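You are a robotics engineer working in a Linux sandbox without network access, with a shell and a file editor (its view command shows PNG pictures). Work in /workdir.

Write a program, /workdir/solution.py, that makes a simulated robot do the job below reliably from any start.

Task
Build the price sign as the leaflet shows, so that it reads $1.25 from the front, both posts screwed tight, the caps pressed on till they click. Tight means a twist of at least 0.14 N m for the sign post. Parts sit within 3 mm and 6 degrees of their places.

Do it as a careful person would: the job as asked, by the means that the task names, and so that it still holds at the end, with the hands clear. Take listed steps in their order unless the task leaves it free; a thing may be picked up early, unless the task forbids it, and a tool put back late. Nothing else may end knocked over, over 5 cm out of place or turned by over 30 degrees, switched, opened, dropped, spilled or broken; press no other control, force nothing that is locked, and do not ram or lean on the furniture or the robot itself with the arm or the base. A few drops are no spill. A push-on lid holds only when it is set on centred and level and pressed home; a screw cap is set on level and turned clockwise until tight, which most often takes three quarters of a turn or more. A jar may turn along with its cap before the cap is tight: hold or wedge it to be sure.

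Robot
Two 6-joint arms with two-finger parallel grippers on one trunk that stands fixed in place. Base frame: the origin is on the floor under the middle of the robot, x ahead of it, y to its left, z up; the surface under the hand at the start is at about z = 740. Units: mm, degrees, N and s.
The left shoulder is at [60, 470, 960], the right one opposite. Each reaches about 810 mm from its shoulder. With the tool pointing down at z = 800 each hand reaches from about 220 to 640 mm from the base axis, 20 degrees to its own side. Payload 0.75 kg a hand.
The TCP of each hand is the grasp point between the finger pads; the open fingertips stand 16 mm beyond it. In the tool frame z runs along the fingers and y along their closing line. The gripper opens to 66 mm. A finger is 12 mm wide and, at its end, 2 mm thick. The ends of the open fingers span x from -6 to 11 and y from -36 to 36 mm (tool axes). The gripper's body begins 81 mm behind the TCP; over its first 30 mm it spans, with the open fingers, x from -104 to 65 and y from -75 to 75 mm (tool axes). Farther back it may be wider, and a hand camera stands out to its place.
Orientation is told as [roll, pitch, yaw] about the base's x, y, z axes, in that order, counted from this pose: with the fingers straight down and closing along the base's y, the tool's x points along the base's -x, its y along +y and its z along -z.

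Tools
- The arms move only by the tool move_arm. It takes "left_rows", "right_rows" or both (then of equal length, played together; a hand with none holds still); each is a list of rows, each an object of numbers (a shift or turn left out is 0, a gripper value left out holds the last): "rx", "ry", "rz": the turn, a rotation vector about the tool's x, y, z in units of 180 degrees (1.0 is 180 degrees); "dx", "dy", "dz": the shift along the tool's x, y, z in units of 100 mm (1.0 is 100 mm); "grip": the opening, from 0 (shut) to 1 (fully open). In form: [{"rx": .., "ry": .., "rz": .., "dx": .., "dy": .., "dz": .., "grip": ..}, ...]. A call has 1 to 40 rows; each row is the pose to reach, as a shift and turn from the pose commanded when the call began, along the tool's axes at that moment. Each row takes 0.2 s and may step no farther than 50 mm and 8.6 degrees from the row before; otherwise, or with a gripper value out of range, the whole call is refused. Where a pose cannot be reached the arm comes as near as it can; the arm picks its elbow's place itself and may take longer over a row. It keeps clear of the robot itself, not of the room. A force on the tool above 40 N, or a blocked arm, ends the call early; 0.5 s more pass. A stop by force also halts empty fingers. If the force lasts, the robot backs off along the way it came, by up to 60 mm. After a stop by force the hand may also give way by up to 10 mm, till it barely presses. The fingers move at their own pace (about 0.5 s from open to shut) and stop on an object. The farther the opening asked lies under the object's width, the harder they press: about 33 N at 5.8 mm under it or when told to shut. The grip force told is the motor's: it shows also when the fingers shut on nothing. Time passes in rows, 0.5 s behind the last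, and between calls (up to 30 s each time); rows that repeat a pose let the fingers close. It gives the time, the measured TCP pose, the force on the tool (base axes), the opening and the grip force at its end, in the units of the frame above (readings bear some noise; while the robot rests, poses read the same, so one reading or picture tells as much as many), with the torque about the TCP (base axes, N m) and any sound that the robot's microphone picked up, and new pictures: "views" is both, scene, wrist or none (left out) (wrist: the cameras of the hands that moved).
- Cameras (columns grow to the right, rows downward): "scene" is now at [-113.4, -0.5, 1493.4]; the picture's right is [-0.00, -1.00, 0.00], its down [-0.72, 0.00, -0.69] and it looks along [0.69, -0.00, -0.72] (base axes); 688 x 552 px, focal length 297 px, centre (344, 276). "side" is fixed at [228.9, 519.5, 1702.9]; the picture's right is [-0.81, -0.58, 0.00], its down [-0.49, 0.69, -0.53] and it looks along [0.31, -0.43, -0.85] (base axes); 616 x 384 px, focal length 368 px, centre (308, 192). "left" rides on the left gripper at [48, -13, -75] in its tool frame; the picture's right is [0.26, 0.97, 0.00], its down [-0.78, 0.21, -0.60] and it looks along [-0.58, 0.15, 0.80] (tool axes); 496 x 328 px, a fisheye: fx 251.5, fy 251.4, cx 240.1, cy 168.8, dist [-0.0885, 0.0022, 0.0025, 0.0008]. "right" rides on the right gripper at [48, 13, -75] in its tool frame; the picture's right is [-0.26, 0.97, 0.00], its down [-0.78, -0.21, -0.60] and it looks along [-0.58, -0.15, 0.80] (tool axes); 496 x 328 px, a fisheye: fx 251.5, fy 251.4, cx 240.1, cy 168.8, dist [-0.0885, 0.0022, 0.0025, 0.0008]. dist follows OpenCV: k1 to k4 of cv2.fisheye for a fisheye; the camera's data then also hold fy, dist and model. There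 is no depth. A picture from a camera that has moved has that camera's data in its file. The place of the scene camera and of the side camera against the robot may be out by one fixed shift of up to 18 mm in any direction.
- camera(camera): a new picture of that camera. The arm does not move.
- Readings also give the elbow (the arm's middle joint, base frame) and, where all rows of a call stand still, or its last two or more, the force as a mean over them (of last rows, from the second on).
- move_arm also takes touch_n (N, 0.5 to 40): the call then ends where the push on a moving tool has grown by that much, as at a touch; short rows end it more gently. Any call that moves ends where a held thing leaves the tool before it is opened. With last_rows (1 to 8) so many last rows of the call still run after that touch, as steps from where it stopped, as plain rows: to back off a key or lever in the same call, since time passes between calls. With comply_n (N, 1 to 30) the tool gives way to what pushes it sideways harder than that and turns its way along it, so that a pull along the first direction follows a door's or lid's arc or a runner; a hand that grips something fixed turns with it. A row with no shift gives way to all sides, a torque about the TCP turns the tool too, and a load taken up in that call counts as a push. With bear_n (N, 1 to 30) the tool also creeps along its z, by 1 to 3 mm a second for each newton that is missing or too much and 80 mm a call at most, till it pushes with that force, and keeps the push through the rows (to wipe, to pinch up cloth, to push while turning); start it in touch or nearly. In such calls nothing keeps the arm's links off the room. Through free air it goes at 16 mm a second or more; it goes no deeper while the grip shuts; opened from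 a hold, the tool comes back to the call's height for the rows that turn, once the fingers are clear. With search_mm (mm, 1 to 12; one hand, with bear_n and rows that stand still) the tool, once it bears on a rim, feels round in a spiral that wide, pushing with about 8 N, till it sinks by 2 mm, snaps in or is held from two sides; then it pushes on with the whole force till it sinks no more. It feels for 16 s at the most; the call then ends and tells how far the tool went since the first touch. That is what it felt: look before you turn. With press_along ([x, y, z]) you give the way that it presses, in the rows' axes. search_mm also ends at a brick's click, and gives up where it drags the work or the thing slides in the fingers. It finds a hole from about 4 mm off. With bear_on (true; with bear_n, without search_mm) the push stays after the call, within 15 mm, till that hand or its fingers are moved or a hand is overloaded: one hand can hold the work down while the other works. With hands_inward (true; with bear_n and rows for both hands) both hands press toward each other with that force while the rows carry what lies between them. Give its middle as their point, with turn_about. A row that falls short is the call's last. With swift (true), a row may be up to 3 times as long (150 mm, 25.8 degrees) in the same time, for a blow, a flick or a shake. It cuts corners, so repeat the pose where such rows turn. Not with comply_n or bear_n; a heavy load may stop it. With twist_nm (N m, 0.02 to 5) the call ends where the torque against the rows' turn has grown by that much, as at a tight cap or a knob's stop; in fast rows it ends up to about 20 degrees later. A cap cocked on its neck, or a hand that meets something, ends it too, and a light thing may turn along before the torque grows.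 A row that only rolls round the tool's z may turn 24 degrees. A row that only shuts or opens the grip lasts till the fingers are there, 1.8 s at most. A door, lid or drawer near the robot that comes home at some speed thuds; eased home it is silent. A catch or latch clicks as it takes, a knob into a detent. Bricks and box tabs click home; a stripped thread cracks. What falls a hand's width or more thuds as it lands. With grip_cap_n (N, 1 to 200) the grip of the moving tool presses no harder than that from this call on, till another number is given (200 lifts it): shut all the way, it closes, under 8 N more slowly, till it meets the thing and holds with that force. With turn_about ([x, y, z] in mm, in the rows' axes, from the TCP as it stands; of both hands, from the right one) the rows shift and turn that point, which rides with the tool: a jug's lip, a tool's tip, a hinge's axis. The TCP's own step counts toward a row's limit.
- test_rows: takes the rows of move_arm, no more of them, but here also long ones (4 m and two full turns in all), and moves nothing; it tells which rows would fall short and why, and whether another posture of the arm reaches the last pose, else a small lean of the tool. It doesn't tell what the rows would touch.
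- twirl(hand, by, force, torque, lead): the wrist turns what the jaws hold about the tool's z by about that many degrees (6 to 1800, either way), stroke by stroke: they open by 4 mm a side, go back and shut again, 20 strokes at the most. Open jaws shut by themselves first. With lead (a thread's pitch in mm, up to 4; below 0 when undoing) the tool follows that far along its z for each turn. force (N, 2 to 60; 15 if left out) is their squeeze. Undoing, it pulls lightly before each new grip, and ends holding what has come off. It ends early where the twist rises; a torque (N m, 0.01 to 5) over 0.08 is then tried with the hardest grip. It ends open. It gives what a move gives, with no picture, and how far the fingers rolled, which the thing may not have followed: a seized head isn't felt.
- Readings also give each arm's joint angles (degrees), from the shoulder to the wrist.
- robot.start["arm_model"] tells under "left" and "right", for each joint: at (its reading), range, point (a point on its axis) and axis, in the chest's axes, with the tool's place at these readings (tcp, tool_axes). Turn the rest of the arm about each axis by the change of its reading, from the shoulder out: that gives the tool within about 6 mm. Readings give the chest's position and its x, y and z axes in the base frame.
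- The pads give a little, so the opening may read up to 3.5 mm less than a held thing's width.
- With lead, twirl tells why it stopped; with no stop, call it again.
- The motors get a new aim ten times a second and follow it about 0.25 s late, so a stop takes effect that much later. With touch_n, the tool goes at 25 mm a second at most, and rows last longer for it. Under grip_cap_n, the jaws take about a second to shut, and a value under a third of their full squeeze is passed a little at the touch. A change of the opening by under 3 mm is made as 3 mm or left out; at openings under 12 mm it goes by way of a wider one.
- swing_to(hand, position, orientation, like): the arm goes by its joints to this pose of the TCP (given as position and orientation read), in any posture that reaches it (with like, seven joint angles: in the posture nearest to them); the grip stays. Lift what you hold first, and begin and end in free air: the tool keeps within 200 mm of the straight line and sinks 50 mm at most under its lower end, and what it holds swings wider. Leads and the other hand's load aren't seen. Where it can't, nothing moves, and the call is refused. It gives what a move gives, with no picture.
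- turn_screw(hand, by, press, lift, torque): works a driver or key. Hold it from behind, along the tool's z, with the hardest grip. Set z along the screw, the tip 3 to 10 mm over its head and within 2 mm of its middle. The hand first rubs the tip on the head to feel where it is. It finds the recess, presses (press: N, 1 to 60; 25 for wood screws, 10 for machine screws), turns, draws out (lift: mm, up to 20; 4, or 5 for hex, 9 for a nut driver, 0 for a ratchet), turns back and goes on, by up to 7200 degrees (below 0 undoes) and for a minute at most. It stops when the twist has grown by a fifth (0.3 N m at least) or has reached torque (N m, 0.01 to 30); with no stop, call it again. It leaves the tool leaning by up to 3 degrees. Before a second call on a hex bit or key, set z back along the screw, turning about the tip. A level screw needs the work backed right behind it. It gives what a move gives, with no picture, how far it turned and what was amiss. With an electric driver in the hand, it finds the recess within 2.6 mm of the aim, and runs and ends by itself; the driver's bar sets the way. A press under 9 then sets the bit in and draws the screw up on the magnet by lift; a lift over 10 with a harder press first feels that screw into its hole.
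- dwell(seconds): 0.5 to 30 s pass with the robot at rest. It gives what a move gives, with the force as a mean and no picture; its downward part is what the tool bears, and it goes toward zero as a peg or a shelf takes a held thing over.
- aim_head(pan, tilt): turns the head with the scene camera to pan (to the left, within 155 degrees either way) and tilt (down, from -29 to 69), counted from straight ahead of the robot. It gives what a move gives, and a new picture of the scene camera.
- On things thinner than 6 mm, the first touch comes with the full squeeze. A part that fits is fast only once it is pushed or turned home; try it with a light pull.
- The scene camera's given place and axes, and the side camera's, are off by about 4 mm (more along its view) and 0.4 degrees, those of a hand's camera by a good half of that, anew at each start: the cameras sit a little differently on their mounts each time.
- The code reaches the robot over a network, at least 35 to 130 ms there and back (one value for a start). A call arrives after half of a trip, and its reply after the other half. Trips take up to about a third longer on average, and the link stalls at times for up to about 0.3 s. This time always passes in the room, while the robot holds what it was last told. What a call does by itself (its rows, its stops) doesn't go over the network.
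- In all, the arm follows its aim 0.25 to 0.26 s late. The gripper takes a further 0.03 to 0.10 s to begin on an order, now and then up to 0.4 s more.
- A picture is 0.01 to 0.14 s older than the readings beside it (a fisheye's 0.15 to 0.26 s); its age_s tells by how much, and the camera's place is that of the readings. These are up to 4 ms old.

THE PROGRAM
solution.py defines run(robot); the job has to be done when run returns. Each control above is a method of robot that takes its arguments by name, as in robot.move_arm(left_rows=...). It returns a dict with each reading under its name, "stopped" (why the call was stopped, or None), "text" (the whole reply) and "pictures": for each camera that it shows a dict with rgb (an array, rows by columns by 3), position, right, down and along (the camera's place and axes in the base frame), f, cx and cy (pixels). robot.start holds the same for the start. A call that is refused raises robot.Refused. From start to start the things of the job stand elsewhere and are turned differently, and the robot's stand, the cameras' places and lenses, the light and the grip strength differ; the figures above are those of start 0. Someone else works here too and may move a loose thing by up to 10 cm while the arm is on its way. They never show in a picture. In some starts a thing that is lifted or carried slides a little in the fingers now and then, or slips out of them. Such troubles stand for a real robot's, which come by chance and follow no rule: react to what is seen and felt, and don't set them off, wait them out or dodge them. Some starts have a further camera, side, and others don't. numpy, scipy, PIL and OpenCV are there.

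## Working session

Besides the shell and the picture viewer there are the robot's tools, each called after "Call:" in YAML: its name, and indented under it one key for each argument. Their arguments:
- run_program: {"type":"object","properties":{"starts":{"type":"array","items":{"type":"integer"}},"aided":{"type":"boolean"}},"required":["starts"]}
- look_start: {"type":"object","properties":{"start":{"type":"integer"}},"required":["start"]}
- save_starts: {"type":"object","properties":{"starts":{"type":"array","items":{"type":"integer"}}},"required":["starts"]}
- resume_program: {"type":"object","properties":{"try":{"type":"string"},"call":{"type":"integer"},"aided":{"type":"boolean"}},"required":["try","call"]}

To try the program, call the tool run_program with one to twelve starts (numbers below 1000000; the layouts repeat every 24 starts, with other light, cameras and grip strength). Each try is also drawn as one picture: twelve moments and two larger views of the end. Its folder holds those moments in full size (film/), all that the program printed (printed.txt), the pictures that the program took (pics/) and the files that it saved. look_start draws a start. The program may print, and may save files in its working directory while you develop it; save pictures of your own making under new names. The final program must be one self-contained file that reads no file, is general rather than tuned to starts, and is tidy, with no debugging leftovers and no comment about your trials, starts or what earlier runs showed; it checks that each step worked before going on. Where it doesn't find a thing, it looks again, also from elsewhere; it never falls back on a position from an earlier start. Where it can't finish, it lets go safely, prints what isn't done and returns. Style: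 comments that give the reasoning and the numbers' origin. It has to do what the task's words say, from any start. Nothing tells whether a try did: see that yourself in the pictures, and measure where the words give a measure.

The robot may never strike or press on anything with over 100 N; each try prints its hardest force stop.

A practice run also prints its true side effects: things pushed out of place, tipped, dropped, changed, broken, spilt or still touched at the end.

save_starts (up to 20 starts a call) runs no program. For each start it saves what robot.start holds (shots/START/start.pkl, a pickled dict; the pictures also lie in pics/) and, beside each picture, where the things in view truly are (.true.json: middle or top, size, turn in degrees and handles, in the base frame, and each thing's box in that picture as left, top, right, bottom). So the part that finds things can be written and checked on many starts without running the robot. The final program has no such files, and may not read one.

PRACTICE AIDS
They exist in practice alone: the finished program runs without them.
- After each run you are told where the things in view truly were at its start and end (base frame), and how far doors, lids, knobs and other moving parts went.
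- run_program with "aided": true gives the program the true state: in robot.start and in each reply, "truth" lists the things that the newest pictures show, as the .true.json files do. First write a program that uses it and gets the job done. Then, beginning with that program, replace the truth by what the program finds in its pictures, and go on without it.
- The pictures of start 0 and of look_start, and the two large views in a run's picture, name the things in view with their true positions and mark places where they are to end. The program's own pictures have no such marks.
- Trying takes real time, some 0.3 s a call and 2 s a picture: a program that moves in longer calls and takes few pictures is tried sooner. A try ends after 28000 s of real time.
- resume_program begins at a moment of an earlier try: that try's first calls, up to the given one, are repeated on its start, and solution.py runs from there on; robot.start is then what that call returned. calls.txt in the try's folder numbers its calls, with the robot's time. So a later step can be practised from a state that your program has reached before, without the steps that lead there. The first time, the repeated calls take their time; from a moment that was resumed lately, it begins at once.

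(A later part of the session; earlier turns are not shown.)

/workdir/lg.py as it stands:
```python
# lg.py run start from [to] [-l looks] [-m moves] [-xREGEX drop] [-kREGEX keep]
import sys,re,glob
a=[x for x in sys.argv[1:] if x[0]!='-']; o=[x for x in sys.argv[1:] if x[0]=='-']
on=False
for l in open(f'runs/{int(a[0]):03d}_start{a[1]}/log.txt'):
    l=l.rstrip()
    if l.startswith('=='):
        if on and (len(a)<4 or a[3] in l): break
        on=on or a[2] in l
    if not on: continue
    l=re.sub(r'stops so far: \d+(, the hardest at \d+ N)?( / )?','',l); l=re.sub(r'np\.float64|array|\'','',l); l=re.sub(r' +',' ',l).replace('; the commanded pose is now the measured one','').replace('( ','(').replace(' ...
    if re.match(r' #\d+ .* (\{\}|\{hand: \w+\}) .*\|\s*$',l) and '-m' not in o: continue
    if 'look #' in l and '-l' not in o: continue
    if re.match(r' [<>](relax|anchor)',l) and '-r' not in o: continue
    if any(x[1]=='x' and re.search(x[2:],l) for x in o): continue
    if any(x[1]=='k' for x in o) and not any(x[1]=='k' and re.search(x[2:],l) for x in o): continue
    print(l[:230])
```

Call:
run_program:
  starts: [179,180,181,182,183,184,185,186,187,188,189,190]
  aided: true

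```text
start 179: the program ran to its end; ended at 1393 s after 943 calls; force stops 1, the hardest at 40 N; side effects: none; picture: runs/036_start179/film.png
truly, at the start (base frame, mm): sign base middle [467.0, 108.0, 755.0], turned 177.0 degrees; tile rail middle [603.0, -18.0, 750.0], turned 11.0 degrees; five tile middle [588.0, -112.0, 780.0], turned -90.0 degrees; dollar tile middle [588.0, -216.0, 780.0], turned -90.0 degrees; point tile middle [588.0, -268.0, 780.0], turned -90.0 degrees; two tile middle [653.0, -138.0, 812.0], turned -90.0 degrees; one tile middle [653.0, -242.0, 812.0], turned -90.0 degrees; grooved rail middle [410.0, -189.0, 751.0], turned 91.0 degrees; red header card middle [660.0, 370.0, 786.0], turned -90.0 degrees; white foot card middle [616.0, 370.0, 767.0], turned -90.0 degrees; sign post middle [545.0, 226.0, 813.0], turned 118.0 degrees; sign post middle [413.0, 275.0, 813.0], turned 104.0 degrees; post cap middle [462.0, 454.0, 751.0], turned 118.0 degrees; post cap middle [496.0, 535.0, 751.0], turned -140.0 degrees; divider middle [513.0, -585.0, 773.0], turned 0.0 degrees; divider middle [513.0, -545.0, 773.0], turned 0.0 degrees
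truly, at the end (base frame, mm): sign base middle [349.0, 135.0, 755.0], turned -28.0 degrees; tile rail middle [352.0, 141.0, 806.0], turned 153.0 degrees; five tile middle [417.0, 107.0, 838.0], turned -28.0 degrees; dollar tile middle [286.0, 175.0, 838.0], turned -28.0 degrees; point tile middle [352.0, 141.0, 838.0], turned -27.0 degrees; two tile middle [381.0, 126.0, 838.0], turned -27.0 degrees; one tile middle [323.0, 156.0, 838.0], turned -27.0 degrees; grooved rail middle [353.0, 142.0, 880.0], turned -28.0 degrees; red header card middle [352.0, 143.0, 921.0], turned -28.0 degrees; white foot card middle [333.0, 106.0, 767.0], turned -28.0 degrees; sign post middle [253.0, 193.0, 829.0], turned -113.0 degrees; sign post middle [452.0, 90.0, 829.0], turned -112.0 degrees; post cap middle [452.0, 90.0, 903.0], turned 61.0 degrees; post cap middle [253.0, 193.0, 903.0], turned 162.0 degrees; divider middle [513.0, -465.0, 773.0], turned 0.0 degrees; divider middle [513.0, -505.0, 773.0], turned 0.0 degrees
t=1393.0 the right cap: the cap is not where it was

start 180: the program ran to its end; ended at 1428 s after 917 calls; force stops 0; side effects: none; picture: runs/036_start180/film.png
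truly, at the start (base frame, mm): sign base middle [457.0, 70.0, 755.0], turned 177.0 degrees; tile rail middle [419.0, -272.0, 750.0], turned -64.0 degrees; five tile middle [588.0, -162.0, 780.0], turned -90.0 degrees; dollar tile middle [588.0, -266.0, 780.0], turned -90.0 degrees; point tile middle [588.0, -318.0, 780.0], turned -90.0 degrees; two tile middle [653.0, -188.0, 812.0], turned -90.0 degrees; one tile middle [653.0, -292.0, 812.0], turned -90.0 degrees; grooved rail middle [534.0, -259.0, 751.0], turned -86.0 degrees; red header card middle [660.0, 320.0, 786.0], turned -90.0 degrees; white foot card middle [616.0, 320.0, 767.0], turned -90.0 degrees; sign post middle [394.0, 259.0, 813.0], turned 57.0 degrees; sign post middle [559.0, 235.0, 813.0], turned 89.0 degrees; post cap middle [379.0, 376.0, 751.0], turned 83.0 degrees; post cap middle [463.0, 457.0, 751.0], turned 114.0 degrees; divider middle [513.0, -635.0, 773.0], turned 0.0 degrees; divider middle [513.0, -595.0, 773.0], turned 0.0 degrees
truly, at the end (base frame, mm): sign base middle [346.0, 110.0, 755.0], turned -27.0 degrees; tile rail middle [348.0, 117.0, 806.0], turned 153.0 degrees; five tile middle [414.0, 83.0, 838.0], turned -27.0 degrees; dollar tile middle [282.0, 151.0, 838.0], turned -27.0 degrees; point tile middle [349.0, 117.0, 838.0], turned -27.0 degrees; two tile middle [377.0, 102.0, 838.0], turned -27.0 degrees; one tile middle [319.0, 132.0, 838.0], turned -27.0 degrees; grooved rail middle [349.0, 117.0, 880.0], turned 153.0 degrees; red header card middle [350.0, 117.0, 921.0], turned -27.0 degrees; white foot card middle [331.0, 81.0, 767.0], turned -27.0 degrees; sign post middle [449.0, 66.0, 829.0], turned -160.0 degrees; sign post middle [249.0, 168.0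, 829.0], turned -142.0 degrees; post cap middle [449.0, 66.0, 903.0], turned 86.0 degrees; post cap middle [249.0, 168.0, 903.0], turned 57.0 degrees; divider middle [513.0, -515.0, 773.0], turned 0.0 degrees; divider middle [513.0, -555.0, 773.0], turned 0.0 degrees
t=1427.6

start 181: the program ran to its end; ended at 2142 s after 1587 calls; force stops 0; side effects: none; picture: runs/036_start181/film.png
truly, at the start (base frame, mm): sign base middle [410.0, 70.0, 755.0], turned 80.0 degrees; tile rail middle [385.0, -264.0, 750.0], turned 73.0 degrees; five tile middle [588.0, -162.0, 780.0], turned -90.0 degrees; dollar tile middle [588.0, -266.0, 780.0], turned -90.0 degrees; point tile middle [588.0, -318.0, 780.0], turned -90.0 degrees; two tile middle [653.0, -188.0, 812.0], turned -90.0 degrees; one tile middle [653.0, -292.0, 812.0], turned -90.0 degrees; grooved rail middle [472.0, -224.0, 751.0], turned -94.0 degrees; red header card middle [660.0, 320.0, 786.0], turned -90.0 degrees; white foot card middle [616.0, 320.0, 767.0], turned -90.0 degrees; sign post middle [396.0, 251.0, 813.0], turned 71.0 degrees; sign post middle [552.0, 290.0, 813.0], turned 85.0 degrees; post cap middle [360.0, 302.0, 751.0], turned 114.0 degrees; post cap middle [583.0, 342.0, 751.0], turned 124.0 degrees; three tile middle [588.0, -214.0, 780.0], turned -90.0 degrees; seven tile middle [653.0, -240.0, 812.0], turned -90.0 degrees
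truly, at the end (base frame, mm): sign base middle [333.0, 110.0, 755.0], turned -32.0 degrees; tile rail middle [337.0, 117.0, 806.0], turned -31.0 degrees; five tile middle [400.0, 77.0, 838.0], turned -32.0 degrees; dollar tile middle [273.0, 155.0, 838.0], turned -31.0 degrees; point tile middle [336.0, 117.0, 838.0], turned -32.0 degrees; two tile middle [365.0, 99.0, 838.0], turned -32.0 degrees; one tile middle [309.0, 134.0, 838.0], turned -32.0 degrees; grooved rail middle [303.0, -40.0, 752.0], turned 121.0 degrees; red header card middle [660.0, 320.0, 786.0], turned -90.0 degrees; white foot card middle [616.0, 320.0, 767.0], turned -90.0 degrees; sign post middle [432.0, 57.0, 829.0], turned -151.0 degrees; sign post middle [242.0, 175.0, 829.0], turned -153.0 degrees; post cap middle [360.0, 302.0, 751.0], turned 114.0 degrees; post cap middle [583.0, 342.0, 751.0], turned 124.0 degrees; divider middle [513.0, -515.0, 773.0], turned 0.0 degrees; divider middle [513.0, -555.0, 773.0], turned 0.0 degrees
t=2142.1 bringing the grooved rail within reach: the right arm was stopped: stopped in row 11 (righ; the grooved rail: the grooved rail does not go in; the grooved rail: the grooved rail does not go in; the grooved rail: the grooved rail does not go in; the grooved rail: the grooved rail does not go in; the grooved rail: the grooved rail does not go in; the grooved rail: the grooved rail does not go in; FAILED the grooved rail

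start 182: the program ran to its end; ended at 1399 s after 910 calls; force stops 0; side effects: none; picture: runs/036_start182/film.png
truly, at the start (base frame, mm): sign base middle [511.0, 88.0, 755.0], turned -9.0 degrees; tile rail middle [284.0, -102.0, 750.0], turned 95.0 degrees; five tile middle [588.0, -112.0, 780.0], turned -90.0 degrees; dollar tile middle [588.0, -216.0, 780.0], turned -90.0 degrees; point tile middle [588.0, -268.0, 780.0], turned -90.0 degrees; two tile middle [653.0, -138.0, 812.0], turned -90.0 degrees; one tile middle [653.0, -242.0, 812.0], turned -90.0 degrees; grooved rail middle [410.0, -192.0, 751.0], turned 66.0 degrees; red header card middle [660.0, 370.0, 786.0], turned -90.0 degrees; white foot card middle [616.0, 370.0, 767.0], turned -90.0 degrees; sign post middle [394.0, 254.0, 813.0], turned 88.0 degrees; sign post middle [463.0, 280.0, 813.0], turned 101.0 degrees; post cap middle [402.0, 379.0, 751.0], turned 94.0 degrees; post cap middle [388.0, 463.0, 751.0], turned -23.0 degrees; divider middle [513.0, -585.0, 773.0], turned 0.0 degrees; divider middle [513.0, -545.0, 773.0], turned 0.0 degrees
truly, at the end (base frame, mm): sign base middle [348.0, 124.0, 755.0], turned -17.0 degrees; tile rail middle [350.0, 131.0, 806.0], turned 163.0 degrees; five tile middle [421.0, 108.0, 838.0], turned -17.0 degrees; dollar tile middle [279.0, 152.0, 838.0], turned -17.0 degrees; point tile middle [350.0, 131.0, 838.0], turned -17.0 degrees; two tile middle [381.0, 121.0, 838.0], turned -17.0 degrees; one tile middle [318.0, 140.0, 838.0], turned -17.0 degrees; grooved rail middle [350.0, 131.0, 880.0], turned -17.0 degrees; red header card middle [350.0, 132.0, 921.0], turned -17.0 degrees; white foot card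 middle [338.0, 93.0, 767.0], turned -17.0 degrees; sign post middle [457.0, 98.0, 829.0], turned -155.0 degrees; sign post middle [243.0, 165.0, 829.0], turned -129.0 degrees; post cap middle [457.0, 98.0, 903.0], turned 47.0 degrees; post cap middle [243.0, 165.0, 903.0], turned -70.0 degrees; divider middle [513.0, -465.0, 773.0], turned 0.0 degrees; divider middle [513.0, -505.0, 773.0], turned 0.0 degrees
t=1398.9 bringing the base within reach: the base is not where it was

start 183: the program ran to its end; ended at 1539 s after 984 calls; force stops 0; side effects: none; picture: runs/036_start183/film.png
truly, at the start (base frame, mm): sign base middle [480.0, 81.0, 755.0], turned 142.0 degrees; tile rail middle [360.0, -223.0, 750.0], turned -29.0 degrees; five tile middle [588.0, -162.0, 780.0], turned -90.0 degrees; dollar tile middle [588.0, -266.0, 780.0], turned -90.0 degrees; point tile middle [588.0, -318.0, 780.0], turned -90.0 degrees; two tile middle [653.0, -188.0, 812.0], turned -90.0 degrees; one tile middle [653.0, -292.0, 812.0], turned -90.0 degrees; grooved rail middle [537.0, -186.0, 751.0], turned -94.0 degrees; red header card middle [660.0, 320.0, 786.0], turned -90.0 degrees; white foot card middle [616.0, 320.0, 767.0], turned -90.0 degrees; sign post middle [425.0, 255.0, 813.0], turned 88.0 degrees; sign post middle [494.0, 252.0, 813.0], turned 91.0 degrees; post cap middle [515.0, 421.0, 751.0], turned -140.0 degrees; post cap middle [360.0, 520.0, 751.0], turned 138.0 degrees; divider middle [513.0, -635.0, 773.0], turned 0.0 degrees; divider middle [513.0, -595.0, 773.0], turned 0.0 degrees
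truly, at the end (base frame, mm): sign base middle [354.0, 119.0, 755.0], turned -24.0 degrees; tile rail middle [356.0, 125.0, 806.0], turned 156.0 degrees; five tile middle [423.0, 95.0, 838.0], turned -24.0 degrees; dollar tile middle [289.0, 155.0, 838.0], turned -24.0 degrees; point tile middle [356.0, 125.0, 838.0], turned -24.0 degrees; two tile middle [386.0, 111.0, 838.0], turned -24.0 degrees; one tile middle [326.0, 138.0, 838.0], turned -24.0 degrees; grooved rail middle [357.0, 126.0, 880.0], turned -24.0 degrees; red header card middle [358.0, 126.0, 921.0], turned -24.0 degrees; white foot card middle [340.0, 89.0, 767.0], turned -24.0 degrees; sign post middle [459.0, 79.0, 829.0], turned 69.0 degrees; sign post middle [255.0, 172.0, 829.0], turned -140.0 degrees; post cap middle [459.0, 79.0, 903.0], turned -74.0 degrees; post cap middle [255.0, 172.0, 903.0], turned 83.0 degrees; divider middle [513.0, -515.0, 773.0], turned 0.0 degrees; divider middle [513.0, -555.0, 773.0], turned 0.0 degrees
t=1538.5

start 184: the program ran to its end; ended at 1564 s after 954 calls; force stops 0; side effects: none; picture: runs/036_start184/film.png
truly, at the start (base frame, mm): sign base middle [398.0, 155.0, 755.0], turned 176.0 degrees; tile rail middle [448.0, -61.0, 750.0], turned 73.0 degrees; five tile middle [588.0, -162.0, 780.0], turned -90.0 degrees; dollar tile middle [588.0, -266.0, 780.0], turned -90.0 degrees; point tile middle [588.0, -318.0, 780.0], turned -90.0 degrees; two tile middle [653.0, -188.0, 812.0], turned -90.0 degrees; one tile middle [653.0, -292.0, 812.0], turned -90.0 degrees; grooved rail middle [515.0, -337.0, 751.0], turned 110.0 degrees; red header card middle [660.0, 320.0, 786.0], turned -90.0 degrees; white foot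 card middle [616.0, 320.0, 767.0], turned -90.0 degrees; sign post middle [422.0, 246.0, 813.0], turned 125.0 degrees; sign post middle [480.0, 342.0, 813.0], turned 86.0 degrees; post cap middle [580.0, 426.0, 751.0], turned -134.0 degrees; post cap middle [504.0, 472.0, 751.0], turned 71.0 degrees; divider middle [513.0, -635.0, 773.0], turned 0.0 degrees; divider middle [513.0, -595.0, 773.0], turned 0.0 degrees
truly, at the end (base frame, mm): sign base middle [335.0, 123.0, 755.0], turned -31.0 degrees; tile rail middle [339.0, 129.0, 806.0], turned 149.0 degrees; five tile middle [402.0, 91.0, 838.0], turned -31.0 degrees; dollar tile middle [275.0, 167.0, 838.0], turned -31.0 degrees; point tile middle [338.0, 129.0, 838.0], turned -31.0 degrees; two tile middle [367.0, 112.0, 838.0], turned -31.0 degrees; one tile middle [310.0, 146.0, 838.0], turned -31.0 degrees; grooved rail middle [339.0, 130.0, 880.0], turned -31.0 degrees; red header card middle [338.0, 129.0, 921.0], turned -31.0 degrees; white foot card middle [319.0, 95.0, 767.0], turned -31.0 degrees; sign post middle [435.0, 72.0, 829.0], turned -29.0 degrees; sign post middle [243.0, 187.0, 829.0], turned -144.0 degrees; post cap middle [243.0, 187.0, 903.0], turned -166.0 degrees; post cap middle [435.0, 72.0, 903.0], turned 39.0 degrees; divider middle [513.0, -515.0, 773.0], turned 0.0 degrees; divider middle [513.0, -555.0, 773.0], turned 0.0 degrees
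t=1564.2 bringing the base within reach: the base is not where it was

start 185: the program ran to its end; ended at 1420 s after 909 calls; force stops 0; side effects: none; picture: runs/036_start185/film.png
truly, at the start (base frame, mm): sign base middle [465.0, 43.0, 755.0], turned -77.0 degrees; tile rail middle [525.0, -290.0, 750.0], turned -79.0 degrees; five tile middle [588.0, -162.0, 780.0], turned -90.0 degrees; dollar tile middle [588.0, -266.0, 780.0], turned -90.0 degrees; point tile middle [588.0, -318.0, 780.0], turned -90.0 degrees; two tile middle [653.0, -188.0, 812.0], turned -90.0 degrees; one tile middle [653.0, -292.0, 812.0], turned -90.0 degrees; grooved rail middle [383.0, -227.0, 751.0], turned -57.0 degrees; red header card middle [660.0, 320.0, 786.0], turned -90.0 degrees; white foot card middle [616.0, 320.0, 767.0], turned -90.0 degrees; sign post middle [544.0, 294.0, 813.0], turned 121.0 degrees; sign post middle [538.0, 225.0, 813.0], turned 111.0 degrees; post cap middle [416.0, 313.0, 751.0], turned -178.0 degrees; post cap middle [505.0, 379.0, 751.0], turned -143.0 degrees; divider middle [513.0, -635.0, 773.0], turned 0.0 degrees; slotted shelf base middle [565.0, -810.0, 748.0], turned -90.0 degrees
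truly, at the end (base frame, mm): sign base middle [351.0, 126.0, 755.0], turned -32.0 degrees; tile rail middle [355.0, 132.0, 806.0], turned 148.0 degrees; five tile middle [417.0, 92.0, 838.0], turned -32.0 degrees; dollar tile middle [292.0, 171.0, 838.0], turned -32.0 degrees; point tile middle [355.0, 132.0, 838.0], turned -32.0 degrees; two tile middle [382.0, 114.0, 838.0], turned -32.0 degrees; one tile middle [327.0, 149.0, 838.0], turned -32.0 degrees; grooved rail middle [355.0, 132.0, 880.0], turned 148.0 degrees; red header card middle [355.0, 132.0, 921.0], turned -32.0 degrees; white foot card middle [333.0, 99.0, 767.0], turned -32.0 degrees; sign post middle [261.0, 192.0, 829.0], turned -104.0 degrees; sign post middle [450.0, 72.0, 829.0], turned 81.0 degrees; post cap middle [450.0, 72.0, 903.0], turned 179.0 degrees; post cap middle [261.0, 192.0, 903.0], turned 155.0 degrees; divider middle [513.0, -515.0, 773.0], turned 0.0 degrees; divider middle [513.0, -555.0, 773.0], turned 0.0 degrees
t=1420.0 the tile rail: the left arm was stopped: stopped in row 6 (left hand): the held thing left

start 186: the program ran to its end; ended at 1472 s after 961 calls; force stops 0; side effects: none; picture: runs/036_start186/film.png
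truly, at the start (base frame, mm): sign base middle [592.0, 65.0, 755.0], turned 113.0 degrees; tile rail middle [485.0, -279.0, 750.0], turned -76.0 degrees; five tile middle [588.0, -162.0, 780.0], turned -90.0 degrees; dollar tile middle [588.0, -266.0, 780.0], turned -90.0 degrees; point tile middle [588.0, -318.0, 780.0], turned -90.0 degrees; two tile middle [653.0, -188.0, 812.0], turned -90.0 degrees; one tile middle [653.0, -292.0, 812.0], turned -90.0 degrees; grooved rail middle [346.0, -134.0, 751.0], turned -106.0 degrees; red header card middle [660.0, 320.0, 786.0], turned -90.0 degrees; white foot card middle [616.0, 320.0, 767.0], turned -90.0 degrees; sign post middle [404.0, 183.0, 813.0], turned 123.0 degrees; sign post middle [417.0, 272.0, 813.0], turned 119.0 degrees; post cap middle [451.0, 353.0, 751.0], turned 106.0 degrees; post cap middle [394.0, 483.0, 751.0], turned -130.0 degrees; divider middle [513.0, -635.0, 773.0], turned 0.0 degrees; slotted shelf base middle [565.0, -810.0, 748.0], turned -90.0 degrees
truly, at the end (base frame, mm): sign base middle [347.0, 107.0, 755.0], turned -16.0 degrees; tile rail middle [349.0, 114.0, 806.0], turned 164.0 degrees; five tile middle [420.0, 94.0, 838.0], turned -16.0 degrees; dollar tile middle [277.0, 134.0, 838.0], turned -16.0 degrees; point tile middle [348.0, 114.0, 838.0], turned -16.0 degrees; two tile middle [380.0, 105.0, 838.0], turned -16.0 degrees; one tile middle [317.0, 123.0, 838.0], turned -16.0 degrees; grooved rail middle [349.0, 114.0, 880.0], turned 164.0 degrees; red header card middle [349.0, 113.0, 921.0], turned -16.0 degrees; white foot card middle [338.0, 76.0, 767.0], turned -16.0 degrees; sign post middle [457.0, 82.0, 829.0], turned -103.0 degrees; sign post middle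 [242.0, 145.0, 829.0], turned -82.0 degrees; post cap middle [457.0, 82.0, 903.0], turned 90.0 degrees; post cap middle [242.0, 145.0, 903.0], turned -175.0 degrees; divider middle [513.0, -515.0, 773.0], turned 0.0 degrees; divider middle [513.0, -555.0, 773.0], turned 0.0 degrees
t=1471.8 bringing the base within reach: the base is not where it was

start 187: the program ran to its end; ended at 1589 s after 990 calls; force stops 0; side effects: none; picture: runs/036_start187/film.png
truly, at the start (base frame, mm): sign base middle [423.0, 99.0, 755.0], turned 164.0 degrees; tile rail middle [585.0, -61.0, 750.0], turned -8.0 degrees; five tile middle [588.0, -162.0, 780.0], turned -90.0 degrees; dollar tile middle [588.0, -266.0, 780.0], turned -90.0 degrees; point tile middle [588.0, -318.0, 780.0], turned -90.0 degrees; two tile middle [653.0, -188.0, 812.0], turned -90.0 degrees; one tile middle [653.0, -292.0, 812.0], turned -90.0 degrees; grooved rail middle [408.0, -171.0, 751.0], turned -91.0 degrees; red header card middle [660.0, 320.0, 786.0], turned -90.0 degrees; white foot card middle [616.0, 320.0, 767.0], turned -90.0 degrees; sign post middle [389.0, 253.0, 813.0], turned 80.0 degrees; sign post middle [380.0, 313.0, 813.0], turned 114.0 degrees; post cap middle [575.0, 319.0, 751.0], turned 66.0 degrees; post cap middle [600.0, 494.0, 751.0], turned 10.0 degrees; divider middle [513.0, -635.0, 773.0], turned 0.0 degrees; divider middle [513.0, -595.0, 773.0], turned 0.0 degrees
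truly, at the end (base frame, mm): sign base middle [350.0, 124.0, 755.0], turned -22.0 degrees; tile rail middle [352.0, 131.0, 806.0], turned 158.0 degrees; five tile middle [420.0, 104.0, 838.0], turned -22.0 degrees; dollar tile middle [283.0, 158.0, 838.0], turned -22.0 degrees; point tile middle [352.0, 130.0, 838.0], turned -21.0 degrees; two tile middle [382.0, 119.0, 838.0], turned -22.0 degrees; one tile middle [321.0, 143.0, 838.0], turned -22.0 degrees; grooved rail middle [353.0, 131.0, 880.0], turned 158.0 degrees; red header card middle [353.0, 131.0, 921.0], turned -22.0 degrees; white foot card middle [338.0, 93.0, 767.0], turned -22.0 degrees; sign post middle [457.0, 89.0, 829.0], turned 108.0 degrees; sign post middle [248.0, 172.0, 829.0], turned -114.0 degrees; post cap middle [457.0, 89.0, 903.0], turned 44.0 degrees; post cap middle [248.0, 172.0, 903.0], turned -38.0 degrees; divider middle [513.0, -515.0, 773.0], turned 0.0 degrees; divider middle [513.0, -555.0, 773.0], turned 0.0 degrees
t=1588.5

start 188: the program ran to its end; ended at 1318 s after 818 calls; force stops 0; side effects: none; picture: runs/036_start188/film.png
truly, at the start (base frame, mm): sign base middle [407.0, 86.0, 755.0], turned 29.0 degrees; tile rail middle [357.0, -244.0, 750.0], turned 53.0 degrees; five tile middle [588.0, -162.0, 780.0], turned -90.0 degrees; dollar tile middle [588.0, -266.0, 780.0], turned -90.0 degrees; point tile middle [588.0, -318.0, 780.0], turned -90.0 degrees; two tile middle [653.0, -188.0, 812.0], turned -90.0 degrees; one tile middle [653.0, -292.0, 812.0], turned -90.0 degrees; grooved rail middle [504.0, -179.0, 751.0], turned -82.0 degrees; red header card middle [660.0, 320.0, 786.0], turned -90.0 degrees; white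 foot card middle [616.0, 320.0, 767.0], turned -90.0 degrees; sign post middle [511.0, 229.0, 813.0], turned 103.0 degrees; sign post middle [409.0, 233.0, 813.0], turned 74.0 degrees; post cap middle [426.0, 284.0, 751.0], turned 107.0 degrees; post cap middle [496.0, 302.0, 751.0], turned 127.0 degrees; divider middle [513.0, -635.0, 773.0], turned 0.0 degrees; slotted shelf base middle [565.0, -810.0, 748.0], turned -90.0 degrees
truly, at the end (base frame, mm): sign base middle [352.0, 125.0, 755.0], turned -16.0 degrees; tile rail middle [354.0, 132.0, 806.0], turned -16.0 degrees; five tile middle [425.0, 111.0, 838.0], turned -16.0 degrees; dollar tile middle [283.0, 152.0, 838.0], turned -16.0 degrees; point tile middle [353.0, 131.0, 838.0], turned -15.0 degrees; two tile middle [385.0, 122.0, 838.0], turned -16.0 degrees; one tile middle [322.0, 140.0, 838.0], turned -16.0 degrees; grooved rail middle [354.0, 132.0, 880.0], turned 164.0 degrees; red header card middle [355.0, 132.0, 921.0], turned -16.0 degrees; white foot card middle [343.0, 94.0, 767.0], turned -16.0 degrees; sign post middle [246.0, 163.0, 829.0], turned -130.0 degrees; sign post middle [462.0, 101.0, 829.0], turned -137.0 degrees; post cap middle [462.0, 101.0, 903.0], turned 90.0 degrees; post cap middle [246.0, 163.0, 903.0], turned 110.0 degrees; divider middle [513.0, -515.0, 773.0], turned 0.0 degrees; divider middle [513.0, -555.0, 773.0], turned 0.0 degrees
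t=1318.1

start 189: the program ran to its end; ended at 1525 s after 918 calls; force stops 0; side effects: none; picture: runs/036_start189/film.png
truly, at the start (base frame, mm): sign base middle [460.0, 68.0, 755.0], turned -128.0 degrees; tile rail middle [466.0, -277.0, 750.0], turned -94.0 degrees; five tile middle [588.0, -162.0, 780.0], turned -90.0 degrees; dollar tile middle [588.0, -266.0, 780.0], turned -90.0 degrees; point tile middle [588.0, -318.0, 780.0], turned -90.0 degrees; two tile middle [653.0, -188.0, 812.0], turned -90.0 degrees; one tile middle [653.0, -292.0, 812.0], turned -90.0 degrees; grooved rail middle [534.0, -256.0, 751.0], turned -94.0 degrees; red header card middle [660.0, 320.0, 786.0], turned -90.0 degrees; white foot card middle [616.0, 320.0, 767.0], turned -90.0 degrees; sign post middle [444.0, 263.0, 813.0], turned 87.0 degrees; sign post middle [512.0, 345.0, 813.0], turned 72.0 degrees; post cap middle [336.0, 231.0, 751.0], turned 86.0 degrees; post cap middle [392.0, 514.0, 751.0], turned 115.0 degrees; divider middle [513.0, -635.0, 773.0], turned 0.0 degrees; divider middle [513.0, -595.0, 773.0], turned 0.0 degrees
truly, at the end (base frame, mm): sign base middle [354.0, 132.0, 755.0], turned -26.0 degrees; tile rail middle [356.0, 139.0, 806.0], turned 154.0 degrees; five tile middle [422.0, 106.0, 838.0], turned -26.0 degrees; dollar tile middle [289.0, 171.0, 838.0], turned -26.0 degrees; point tile middle [356.0, 138.0, 838.0], turned -26.0 degrees; two tile middle [385.0, 124.0, 838.0], turned -26.0 degrees; one tile middle [326.0, 153.0, 838.0], turned -26.0 degrees; grooved rail middle [357.0, 138.0, 880.0], turned 154.0 degrees; red header card middle [357.0, 138.0, 921.0], turned -26.0 degrees; white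 foot card middle [340.0, 102.0, 767.0], turned -26.0 degrees; sign post middle [457.0, 88.0, 829.0], turned -174.0 degrees; sign post middle [257.0, 188.0, 829.0], turned -179.0 degrees; post cap middle [457.0, 88.0, 903.0], turned -31.0 degrees; post cap middle [257.0, 188.0, 903.0], turned 59.0 degrees; divider middle [513.0, -515.0, 773.0], turned 0.0 degrees; divider middle [513.0, -555.0, 773.0], turned 0.0 degrees
t=1525.3 the grooved rail: the left arm was stopped: stopped in row 8 (left hand): the held thing l; poke -9: the header card is not where it was

start 190: the program ran to its end; ended at 1408 s after 921 calls; force stops 0; side effects: none; picture: runs/036_start190/film.png
truly, at the start (base frame, mm): sign base middle [467.0, 43.0, 755.0], turned 18.0 degrees; tile rail middle [369.0, -224.0, 750.0], turned 98.0 degrees; five tile middle [588.0, -162.0, 780.0], turned -90.0 degrees; dollar tile middle [588.0, -266.0, 780.0], turned -90.0 degrees; point tile middle [588.0, -318.0, 780.0], turned -90.0 degrees; two tile middle [653.0, -188.0, 812.0], turned -90.0 degrees; one tile middle [653.0, -292.0, 812.0], turned -90.0 degrees; grooved rail middle [485.0, -284.0, 751.0], turned 99.0 degrees; red header card middle [660.0, 320.0, 786.0], turned -90.0 degrees; white foot card middle [616.0, 320.0, 767.0], turned -90.0 degrees; sign post middle [583.0, 227.0, 813.0], turned 51.0 degrees; sign post middle [406.0, 259.0, 813.0], turned 97.0 degrees; post cap middle [571.0, 373.0, 751.0], turned 104.0 degrees; post cap middle [455.0, 431.0, 751.0], turned 56.0 degrees; divider middle [513.0, -635.0, 773.0], turned 0.0 degrees; divider middle [513.0, -595.0, 773.0], turned 0.0 degrees
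truly, at the end (base frame, mm): sign base middle [348.0, 115.0, 755.0], turned -22.0 degrees; tile rail middle [351.0, 121.0, 806.0], turned -23.0 degrees; five tile middle [419.0, 93.0, 838.0], turned -23.0 degrees; dollar tile middle [282.0, 149.0, 838.0], turned -22.0 degrees; point tile middle [351.0, 121.0, 838.0], turned -22.0 degrees; two tile middle [381.0, 108.0, 838.0], turned -22.0 degrees; one tile middle [320.0, 134.0, 838.0], turned -22.0 degrees; grooved rail middle [351.0, 122.0, 880.0], turned -22.0 degrees; red header card middle [351.0, 121.0, 921.0], turned -22.0 degrees; white foot card middle [335.0, 85.0, 767.0], turned -22.0 degrees; sign post middle [248.0, 165.0, 829.0], turned 86.0 degrees; sign post middle [455.0, 79.0, 829.0], turned -118.0 degrees; post cap middle [248.0, 165.0, 903.0], turned 53.0 degrees; post cap middle [455.0, 79.0, 903.0], turned -116.0 degrees; divider middle [513.0, -515.0, 773.0], turned 0.0 degrees; divider middle [513.0, -555.0, 773.0], turned 0.0 degrees
t=1407.8 the grooved rail: the grooved rail is not where it was
```

```bash
cd /workdir && cp bak/final032.py solution.py && grep -H '^!!\|^FAILED' runs/036_*/log.txt | cut -c1-220; grep -H TILTS runs/036_*/log.txt | sed 's/runs.036_start//; s/.log.txt//' | cut -c1-260
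```

```text
runs/036_start179/log.txt:!! #680 t=1027.4 the right cap: the cap is not where it was @ press_cap fetch_for fetch take close_in confirm
runs/036_start181/log.txt:!! #429 t=703.6 bringing the grooved rail within reach: the right arm was stopped: stopped in row 11 (right hand): the held thing left the tool; the commanded pose is now the measured one @ gath
runs/036_start181/log.txt:!! #859 t=1298.5 the grooved rail: the grooved rail does not go in @ hang_rail enter enter
runs/036_start181/log.txt:!! #1022 t=1521.5 the grooved rail: the grooved rail does not go in @ hang_rail enter enter
runs/036_start181/log.txt:!! #1177 t=1695.3 the grooved rail: the grooved rail does not go in @ hang_rail enter enter
runs/036_start181/log.txt:!! #1299 t=1817.8 the grooved rail: the grooved rail does not go in @ hang_rail enter enter
runs/036_start181/log.txt:!! #1436 t=1967.3 the grooved rail: the grooved rail does not go in @ hang_rail enter enter
runs/036_start181/log.txt:!! #1573 t=2113.4 the grooved rail: the grooved rail does not go in @ hang_rail enter enter
runs/036_start181/log.txt:FAILED the grooved rail
runs/036_start182/log.txt:!! #59 t=91.5 bringing the base within reach: the base is not where it was @ <lambda> place_base pull confirm
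runs/036_start184/log.txt:!! #122 t=211.9 bringing the base within reach: the base is not where it was @ <lambda> place_base pull confirm
runs/036_start185/log.txt:!! #334 t=600.2 the tile rail: the left arm was stopped: stopped in row 6 (left hand): the held thing left the tool; the commanded pose is now the measured one @ hang_rail bring travel
runs/036_start186/log.txt:!! #89 t=157.9 bringing the base within reach: the base is not where it was @ <lambda> place_base pull confirm
runs/036_start189/log.txt:!! #618 t=1065.2 the grooved rail: the left arm was stopped: stopped in row 8 (left hand): the held thing left the tool; the commanded pose is now the measured one @ hang_rail bring travel
runs/036_start189/log.txt:!! #876 t=1458.9 poke -9: the header card is not where it was @ poke close_in confirm
runs/036_start190/log.txt:!! #565 t=932.8 the grooved rail: the grooved rail is not where it was @ hang_rail fetch_for fetch take close_in confirm
179:TILTS before poke #868 [('grooved rail', [352.0, 142.0, 880.0], 0)] est [-0.09 8.67 140.24 0.28 0.09 0.01]
179:TILTS after poke 9 #882 [('grooved rail', [352.0, 141.0, 880.0], 2)] est [-0.09 8.70 140.23 0.30 0.09 -0.01]
179:TILTS after righting #907 [('grooved rail', [352.0, 141.0, 880.0], 2)] est [-0.09 8.68 140.22 0.32 0.08 -0.01]
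179:TILTS before poke #908 [('grooved rail', [352.0, 141.0, 880.0], 2)] est [-0.09 8.68 140.22 0.32 0.08 -0.01]
179:TILTS after poke -9 #921 [('grooved rail', [353.0, 142.0, 880.0], 1)] est [-0.09 8.70 140.21 0.31 0.08 -0.01]
179:TILTS after righting #941 [('grooved rail', [353.0, 142.0, 880.0], 1)] est [-0.09 8.70 140.19 0.30 0.08 -0.02]
180:TILTS before poke #839 [('grooved rail', [349.0, 117.0, 880.0], 1)] est [0.32 8.45 140.40 0.08 0.09 0.04]
180:TILTS after poke 9 #854 [('grooved rail', [349.0, 117.0, 880.0], 2)] est [0.33 6.85 140.42 0.44 0.09 0.11]
180:TILTS after righting #877 [('grooved rail', [349.0, 117.0, 880.0], 1)] est [0.44 7.57 140.38 0.27 0.10 0.06]
180:TILTS before poke #878 [('grooved rail', [349.0, 117.0, 880.0], 1)] est [0.44 7.57 140.38 0.27 0.10 0.06]
180:TILTS after poke -9 #891 [('grooved rail', [349.0, 117.0, 880.0], 1)] est [0.47 7.46 140.27 0.44 0.11 0.06]
180:TILTS after righting #916 [('grooved rail', [349.0, 117.0, 880.0], 0)] est [0.44 7.78 140.25 0.30 0.11 0.04]
182:TILTS before poke #849 [('grooved rail', [350.0, 131.0, 880.0], 2)] est [0.08 8.27 140.42 2.48 0.08 -0.07]
182:TILTS after poke 9 #865 [('grooved rail', [350.0, 131.0, 880.0], 2)] est [0.07 8.32 140.41 2.44 0.08 -0.06]
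182:TILTS after righting #869 [('grooved rail', [350.0, 131.0, 880.0], 2)] est [0.03 8.30 140.38 2.23 0.09 -0.04]
182:TILTS before poke #870 [('grooved rail', [350.0, 131.0, 880.0], 2)] est [0.03 8.30 140.38 2.23 0.09 -0.04]
182:TILTS after poke -9 #887 [('grooved rail', [350.0, 132.0, 880.0], 1)] est [0.04 8.32 140.38 2.21 0.09 -0.05]
182:TILTS after righting #909 [('grooved rail', [350.0, 131.0, 880.0], 1)] est [0.07 8.43 140.28 1.94 0.07 -0.07]
183:TILTS before poke #905 [('grooved rail', [357.0, 126.0, 880.0], 1)] est [0.06 8.03 139.93 -0.23 0.20 -0.01]
183:TILTS after poke 9 #921 [('grooved rail', [357.0, 125.0, 880.0], 2)] est [0.07 8.00 139.93 -0.21 0.20 -0.01]
183:TILTS after righting #945 [('grooved rail', [357.0, 125.0, 880.0], 0)] est [0.06 8.01 139.92 -0.18 0.19 -0.01]
183:TILTS before poke #946 [('grooved rail', [357.0, 125.0, 880.0], 0)] est [0.06 8.01 139.92 -0.18 0.19 -0.01]
183:TILTS after poke -9 #960 [('grooved rail', [357.0, 126.0, 880.0], 1)] est [0.07 7.99 139.91 -0.16 0.19 0.00]
183:TILTS after righting #983 [('grooved rail', [357.0, 126.0, 880.0], 1)] est [0.08 8.01 139.89 -0.16 0.19 -0.00]
184:TILTS before poke #871 [('grooved rail', [339.0, 130.0, 880.0], 0)] est [-0.01 8.41 140.24 0.82 0.10 -0.04]
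184:TILTS after poke 9 #889 [('grooved rail', [339.0, 129.0, 880.0], 2)] est [-0.01 8.35 140.25 0.86 0.10 -0.02]
184:TILTS after righting #911 [('grooved rail', [339.0, 129.0, 880.0], 2)] est [-0.02 8.40 140.23 0.87 0.10 -0.03]
184:TILTS before poke #912 [('grooved rail', [339.0, 129.0, 880.0], 2)] est [-0.02 8.40 140.23 0.87 0.10 -0.03]
184:TILTS after poke -9 #929 [('grooved rail', [339.0, 130.0, 880.0], 1)] est [-0.25 6.82 140.27 0.09 0.11 0.34]
184:TILTS after righting #953 [('grooved rail', [339.0, 130.0, 880.0], 1)] est [-0.41 7.63 140.35 0.61 0.15 0.22]
185:TILTS before poke #843 [('grooved rail', [355.0, 132.0, 880.0], 1)] est [-0.21 8.01 140.25 1.39 0.10 0.05]
185:TILTS after poke 9 #859 [('grooved rail', [355.0, 132.0, 880.0], 2)] est [-0.19 7.85 140.29 1.53 0.12 0.12]
185:TILTS after righting #863 [('grooved rail', [355.0, 132.0, 880.0], 2)] est [-0.21 7.87 140.27 1.52 0.12 0.12]
185:TILTS before poke #864 [('grooved rail', [355.0, 132.0, 880.0], 2)] est [-0.21 7.87 140.27 1.52 0.12 0.12]
185:TILTS after poke -9 #882 [('grooved rail', [355.0, 132.0, 880.0], 0)] est [-0.22 7.92 140.25 1.51 0.11 0.11]
185:TILTS after righting #908 [('grooved rail', [355.0, 132.0, 880.0], 0)] est [-0.24 8.03 140.20 1.47 0.10 0.07]
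186:TILTS before poke #875 [('grooved rail', [349.0, 114.0, 880.0], 1)] est [0.16 7.75 139.95 0.45 0.17 -0.14]
186:TILTS after poke 9 #893 [('grooved rail', [349.0, 113.0, 880.0], 2)] est [0.14 7.69 139.95 0.51 0.18 -0.07]
186:TILTS after righting #916 [('grooved rail', [349.0, 113.0, 880.0], 2)] est [0.12 7.93 140.00 0.66 0.17 -0.10]
186:TILTS before poke #917 [('grooved rail', [349.0, 113.0, 880.0], 2)] est [0.12 7.93 140.00 0.66 0.17 -0.10]
186:TILTS after poke -9 #935 [('grooved rail', [349.0, 114.0, 880.0], 1)] est [0.13 7.83 139.99 0.77 0.17 -0.06]
186:TILTS after righting #960 [('grooved rail', [349.0, 114.0, 880.0], 0)] est [0.15 7.90 139.97 0.67 0.18 -0.06]
187:TILTS before poke #926 [('grooved rail', [352.0, 131.0, 880.0], 1)] est [0.12 7.85 140.14 0.68 -0.00 -0.11]
187:TILTS after poke 9 #942 [('grooved rail', [352.0, 130.0, 880.0], 2)] est [0.10 7.78 140.18 0.85 0.00 -0.05]
187:TILTS after righting #946 [('grooved rail', [352.0, 130.0, 880.0], 2)] est [0.09 7.80 140.16 0.65 0.01 -0.05]
187:TILTS before poke #947 [('grooved rail', [352.0, 130.0, 880.0], 2)] est [0.09 7.80 140.16 0.65 0.01 -0.05]
187:TILTS after poke -9 #964 [('grooved rail', [353.0, 131.0, 880.0], 0)] est [0.08 7.76 140.18 0.72 0.01 -0.04]
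187:TILTS after righting #989 [('grooved rail', [353.0, 131.0, 880.0], 0)] est [0.11 7.88 140.17 0.56 0.02 -0.07]
188:TILTS before poke #737 [('grooved rail', [354.0, 132.0, 880.0], 1)] est [-0.01 7.98 140.32 0.22 0.14 0.03]
188:TILTS after poke 9 #754 [('grooved rail', [354.0, 132.0, 880.0], 2)] est [-0.13 6.48 140.30 0.60 0.16 0.28]
188:TILTS after righting #779 [('grooved rail', [354.0, 132.0, 880.0], 1)] est [0.05 7.61 140.32 0.92 0.11 0.03]
188:TILTS before poke #780 [('grooved rail', [354.0, 132.0, 880.0], 1)] est [0.05 7.61 140.32 0.92 0.11 0.03]
188:TILTS after poke -9 #794 [('grooved rail', [354.0, 132.0, 880.0], 1)] est [0.05 7.47 140.22 1.09 0.09 0.11]
188:TILTS after righting #817 [('grooved rail', [354.0, 132.0, 880.0], 0)] est [0.33 7.64 140.28 0.75 0.15 0.13]
189:TILTS before poke #834 [('grooved rail', [357.0, 138.0, 880.0], 2)] est [0.39 7.36 140.21 0.31 0.08 0.05]
189:TILTS after poke 9 #849 [('grooved rail', [357.0, 138.0, 880.0], 2)] est [0.39 7.33 140.22 0.34 0.08 0.04]
189:TILTS after righting #872 [('grooved rail', [357.0, 138.0, 880.0], 2)] est [0.37 7.33 140.22 0.52 0.07 0.04]
189:TILTS before poke #873 [('grooved rail', [357.0, 138.0, 880.0], 2)] est [0.37 7.33 140.22 0.52 0.07 0.04]
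189:TILTS before poke #880 [('grooved rail', [357.0, 138.0, 880.0], 2)] est [0.67 7.35 140.32 1.03 0.17 0.04]
189:TILTS after poke -9 #894 [('grooved rail', [357.0, 139.0, 880.0], 1)] est [0.25 6.39 140.30 0.10 0.07 0.16]
189:TILTS after righting #916 [('grooved rail', [357.0, 138.0, 880.0], 0)] est [0.34 7.09 140.24 0.29 0.14 -0.02]
190:TILTS before poke #843 [('grooved rail', [351.0, 121.0, 880.0], 1)] est [0.30 8.09 140.29 1.58 0.04 -0.11]
190:TILTS after poke 9 #858 [('grooved rail', [351.0, 121.0, 880.0], 2)] est [0.21 7.06 140.28 1.84 0.06 0.27]
190:TILTS after righting #882 [('grooved rail', [351.0, 121.0, 880.0], 1)] est [0.28 7.89 140.45 1.68 0.08 0.08]
190:TILTS before poke #883 [('grooved rail', [351.0, 121.0, 880.0], 1)] est [0.28 7.89 140.45 1.68 0.08 0.08]
190:TILTS after poke -9 #897 [('grooved rail', [351.0, 122.0, 880.0], 0)] est [0.01 6.31 140.43 0.93 0.10 0.45]
190:TILTS after righting #920 [('grooved rail', [351.0, 122.0, 880.0], 1)] est [0.37 7.41 140.42 1.52 0.08 0.09]
```

```bash
cd /workdir && cat t120.py; cat dev.py | head -60; for s in 181; do python lg.py 036 $s 'bringing the grooved' | cut -c1-230 | head -90; done
```

```text
from dev import *
d='runs/'+sys.argv[1]; last={}
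for name,kw,r,k in stream(d):
    if name=='camera':
        s=''
        for t in r.get('truth') or []:
            if t['name'] in ('grooved rail','red header card') and t['centre'][2]>870:
                v=(t['centre'],t['tilt'])
                if last.get(t['name'])!=v: s+=' %s %s'%(t['name'][:4],v)
                last[t['name']]=v
        if s and k>int(sys.argv[2]): print(k,s)
import pickle, zlib, glob, sys, json, time
import numpy as np
np.set_printoptions(precision=2, suppress=True, linewidth=200)
def source(upto='zz'):
    return ''.join(open(f).read() for f in sorted(glob.glob('/workdir/src/[a-z]_*.py')) if f.split('/')[-1] < upto)
def loadlog(d):
    return pickle.loads(zlib.decompress(open(d + '/log.pkz', 'rb').read()))
def draw(view, outlines, scale=2, gamma=0.7, crop=None):
    import cv2
    im = (255 * (view.rgb[..., ::-1] / 255) ** gamma).astype(np.uint8)
    im[~view.usable] = (im[~view.usable] * 0.6 + np.array([40, 0, 40])).astype(np.uint8)
    im = cv2.resize(im, None, fx=scale, fy=scale, interpolation=cv2.INTER_CUBIC)
    for o in outlines:
        ok = (o.weights * (np.abs(o.offsets) < 1.0)).max(1) > 0.15 if hasattr(o, 'weights') and len(o.pixels) else np.ones(len(o.pixels), bool)
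        for p, g in zip(o.pixels, ok):
            cv2.circle(im, tuple(np.round(((p + .5) * scale - .5) * 16).astype(int)), 12, (0, 255, 0) if g else (255, 0, 255), -1, cv2.LINE_AA, 4)
    if crop is not None:
        x, y, w, h = crop; im = im[int(y * scale):int((y + h) * scale), int(x * scale):int((x + w) * scale)]
    return im
def sheet(ims, cols, out='/workdir/v/a.png'):
    import cv2
    H = max(i.shape[0] for i in ims); W = max(i.shape[1] for i in ims)
    ims = [cv2.copyMakeBorder(i, 0, H - i.shape[0], 0, W - i.shape[1], 0) for i in ims]
    while len(ims) % cols: ims.append(np.zeros_like(ims[0]))
    cv2.imwrite(out, np.vstack([np.hstack(ims[i:i + cols]) for i in range(0, len(ims), cols)]))
def scatter(x, y, xl=None, yl=None, c=None, title='', W=260, H=300, line=False):
    import cv2
    x, y = np.asarray(x, float), np.asarray(y, float); xl = xl or (x.min(), x.max() + 1e-9); yl = yl or (y.min(), y.max() + 1e-9)
    im = np.full((H, W, 3), 255, np.uint8); P = lambda a, b: (int((a - xl[0]) / (xl[1] - xl[0]) * (W - 1)), int((yl[1] - b) / (yl[1] - yl[0]) * (H - 1)))
    def ticks(l): st = 10 ** np.floor(np.log10((l[1] - l[0]) / 2)); st *= 1 if (l[1] - l[0]) / st < 9 else 2 if (l[1] - l[0]) / st < 15 else 5; return np.arange(np.ceil(l[0] / st), l[1] / st) * st
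    for t in ticks(xl): cv2.line(im, P(t, yl[0]), P(t, yl[1]), (225,) * 3 if abs(t) > 1e-9 else (150,) * 3); cv2.putText(im, '%g' % t, (P(t, 0)[0] + 1, H - 3), 0, .33, (0, 0, 0))
    for t in ticks(yl): cv2.line(im, P(xl[0], t), P(xl[1], t), (225,) * 3 if abs(t) > 1e-9 else (150,) * 3); cv2.putText(im, '%g' % t, (2, P(0, t)[1] - 1), 0, .33, (0, 0, 0))
    c = np.zeros(len(x)) if c is None else np.asarray(c, float); c = cv2.applyColorMap((255 * (c - c.min()) / (np.ptp(c) + 1e-9)).astype(np.uint8)[None], cv2.COLORMAP_JET)[0]
    for a, b, k in zip(x, y, c): cv2.circle(im, P(a, b), 2, tuple(int(v) for v in k), -1)
    if line: cv2.polylines(im, [np.array([P(a, b) for a, b in zip(x, y)])], False, (0, 0, 0))
    cv2.putText(im, title, (30, 12), 0, .4, (0, 0, 0)); cv2.rectangle(im, (0, 0), (W - 1, H - 1), (0, 0, 0)); return im
def stream(d):
    """records (name, kw, reply, n) of a run's log.pk; pictures stay PNG until pic()"""
    with open(d + '/log.pk', 'rb') as f:
        while True:
            try: yield pickle.load(f)
            except (EOFError, pickle.UnpicklingError): return
def pic(p):
    import cv2
    return dict(p, rgb=cv2.imdecode(p['rgb'], 1))
== bringing the grooved rail within reach #414 t=678.7 cpu=170
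 >take #414 t=678.7 (right, grooved rail, ([0., 0., 11.]), 0, 0, est [473.1 -225.8 751. ] true@414 [472.0, -224.0, 751.0] yaw -94.0 tilt 0)
 <clasp #424 t=696.2 (grooved rail, 21.6, 33.0)
 <take #427 t=699.1 (21.6, [1.82 0.40 -0.28 0.53 0.02 -0.05])
 >set_down #427 t=699.1 (right, grooved rail, ([300., -40., -60.]))
 #428 t=702.8 move_arm right {} -> p[423.8, -145.3, 814.7] F[1.0, 2.0, 1.0] T[-0.19, 0.2, 0.0] w0.0 | stopped in row 11 (right hand): the held thing left the tool
!! #429 t=703.6 bringing the grooved rail within reach: the right arm was stopped: stopped in row 11 (right hand): the held thing left the tool @ gather_rail relocate set_down travel
 >get_clear #429 t=703.6 []
 <search #433 t=706.6 (grooved rail, False, )
 <search #433 t=706.6 (grooved rail, False, )
 <search #436 t=717.5 (grooved rail, True, est [461.1 -190. 751.1] true@436 [458.0, -189.0, 752.0] yaw -134.0 tilt 90)
 >peer #436 t=717.5 [461.07 -189.98 740. ]
 >peer #439 t=722.5 [460.93 -190.56 740. ]
 >take #442 t=727.8 (right, grooved rail, ([0., 0., 11.]), 0, 0, est [461.1 -190.6 751.1] true@442 [458.0, -189.0, 752.0] yaw -134.0 tilt 90)
 <clasp #450 t=740.1 (grooved rail, 19.8, 33.5)
 <take #453 t=742.9 (19.7, [3.42 0.77 0.03 0.97 0.85 0.13])
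 >set_down #453 t=742.9 (right, grooved rail, ([300., -40., -60.]))
```

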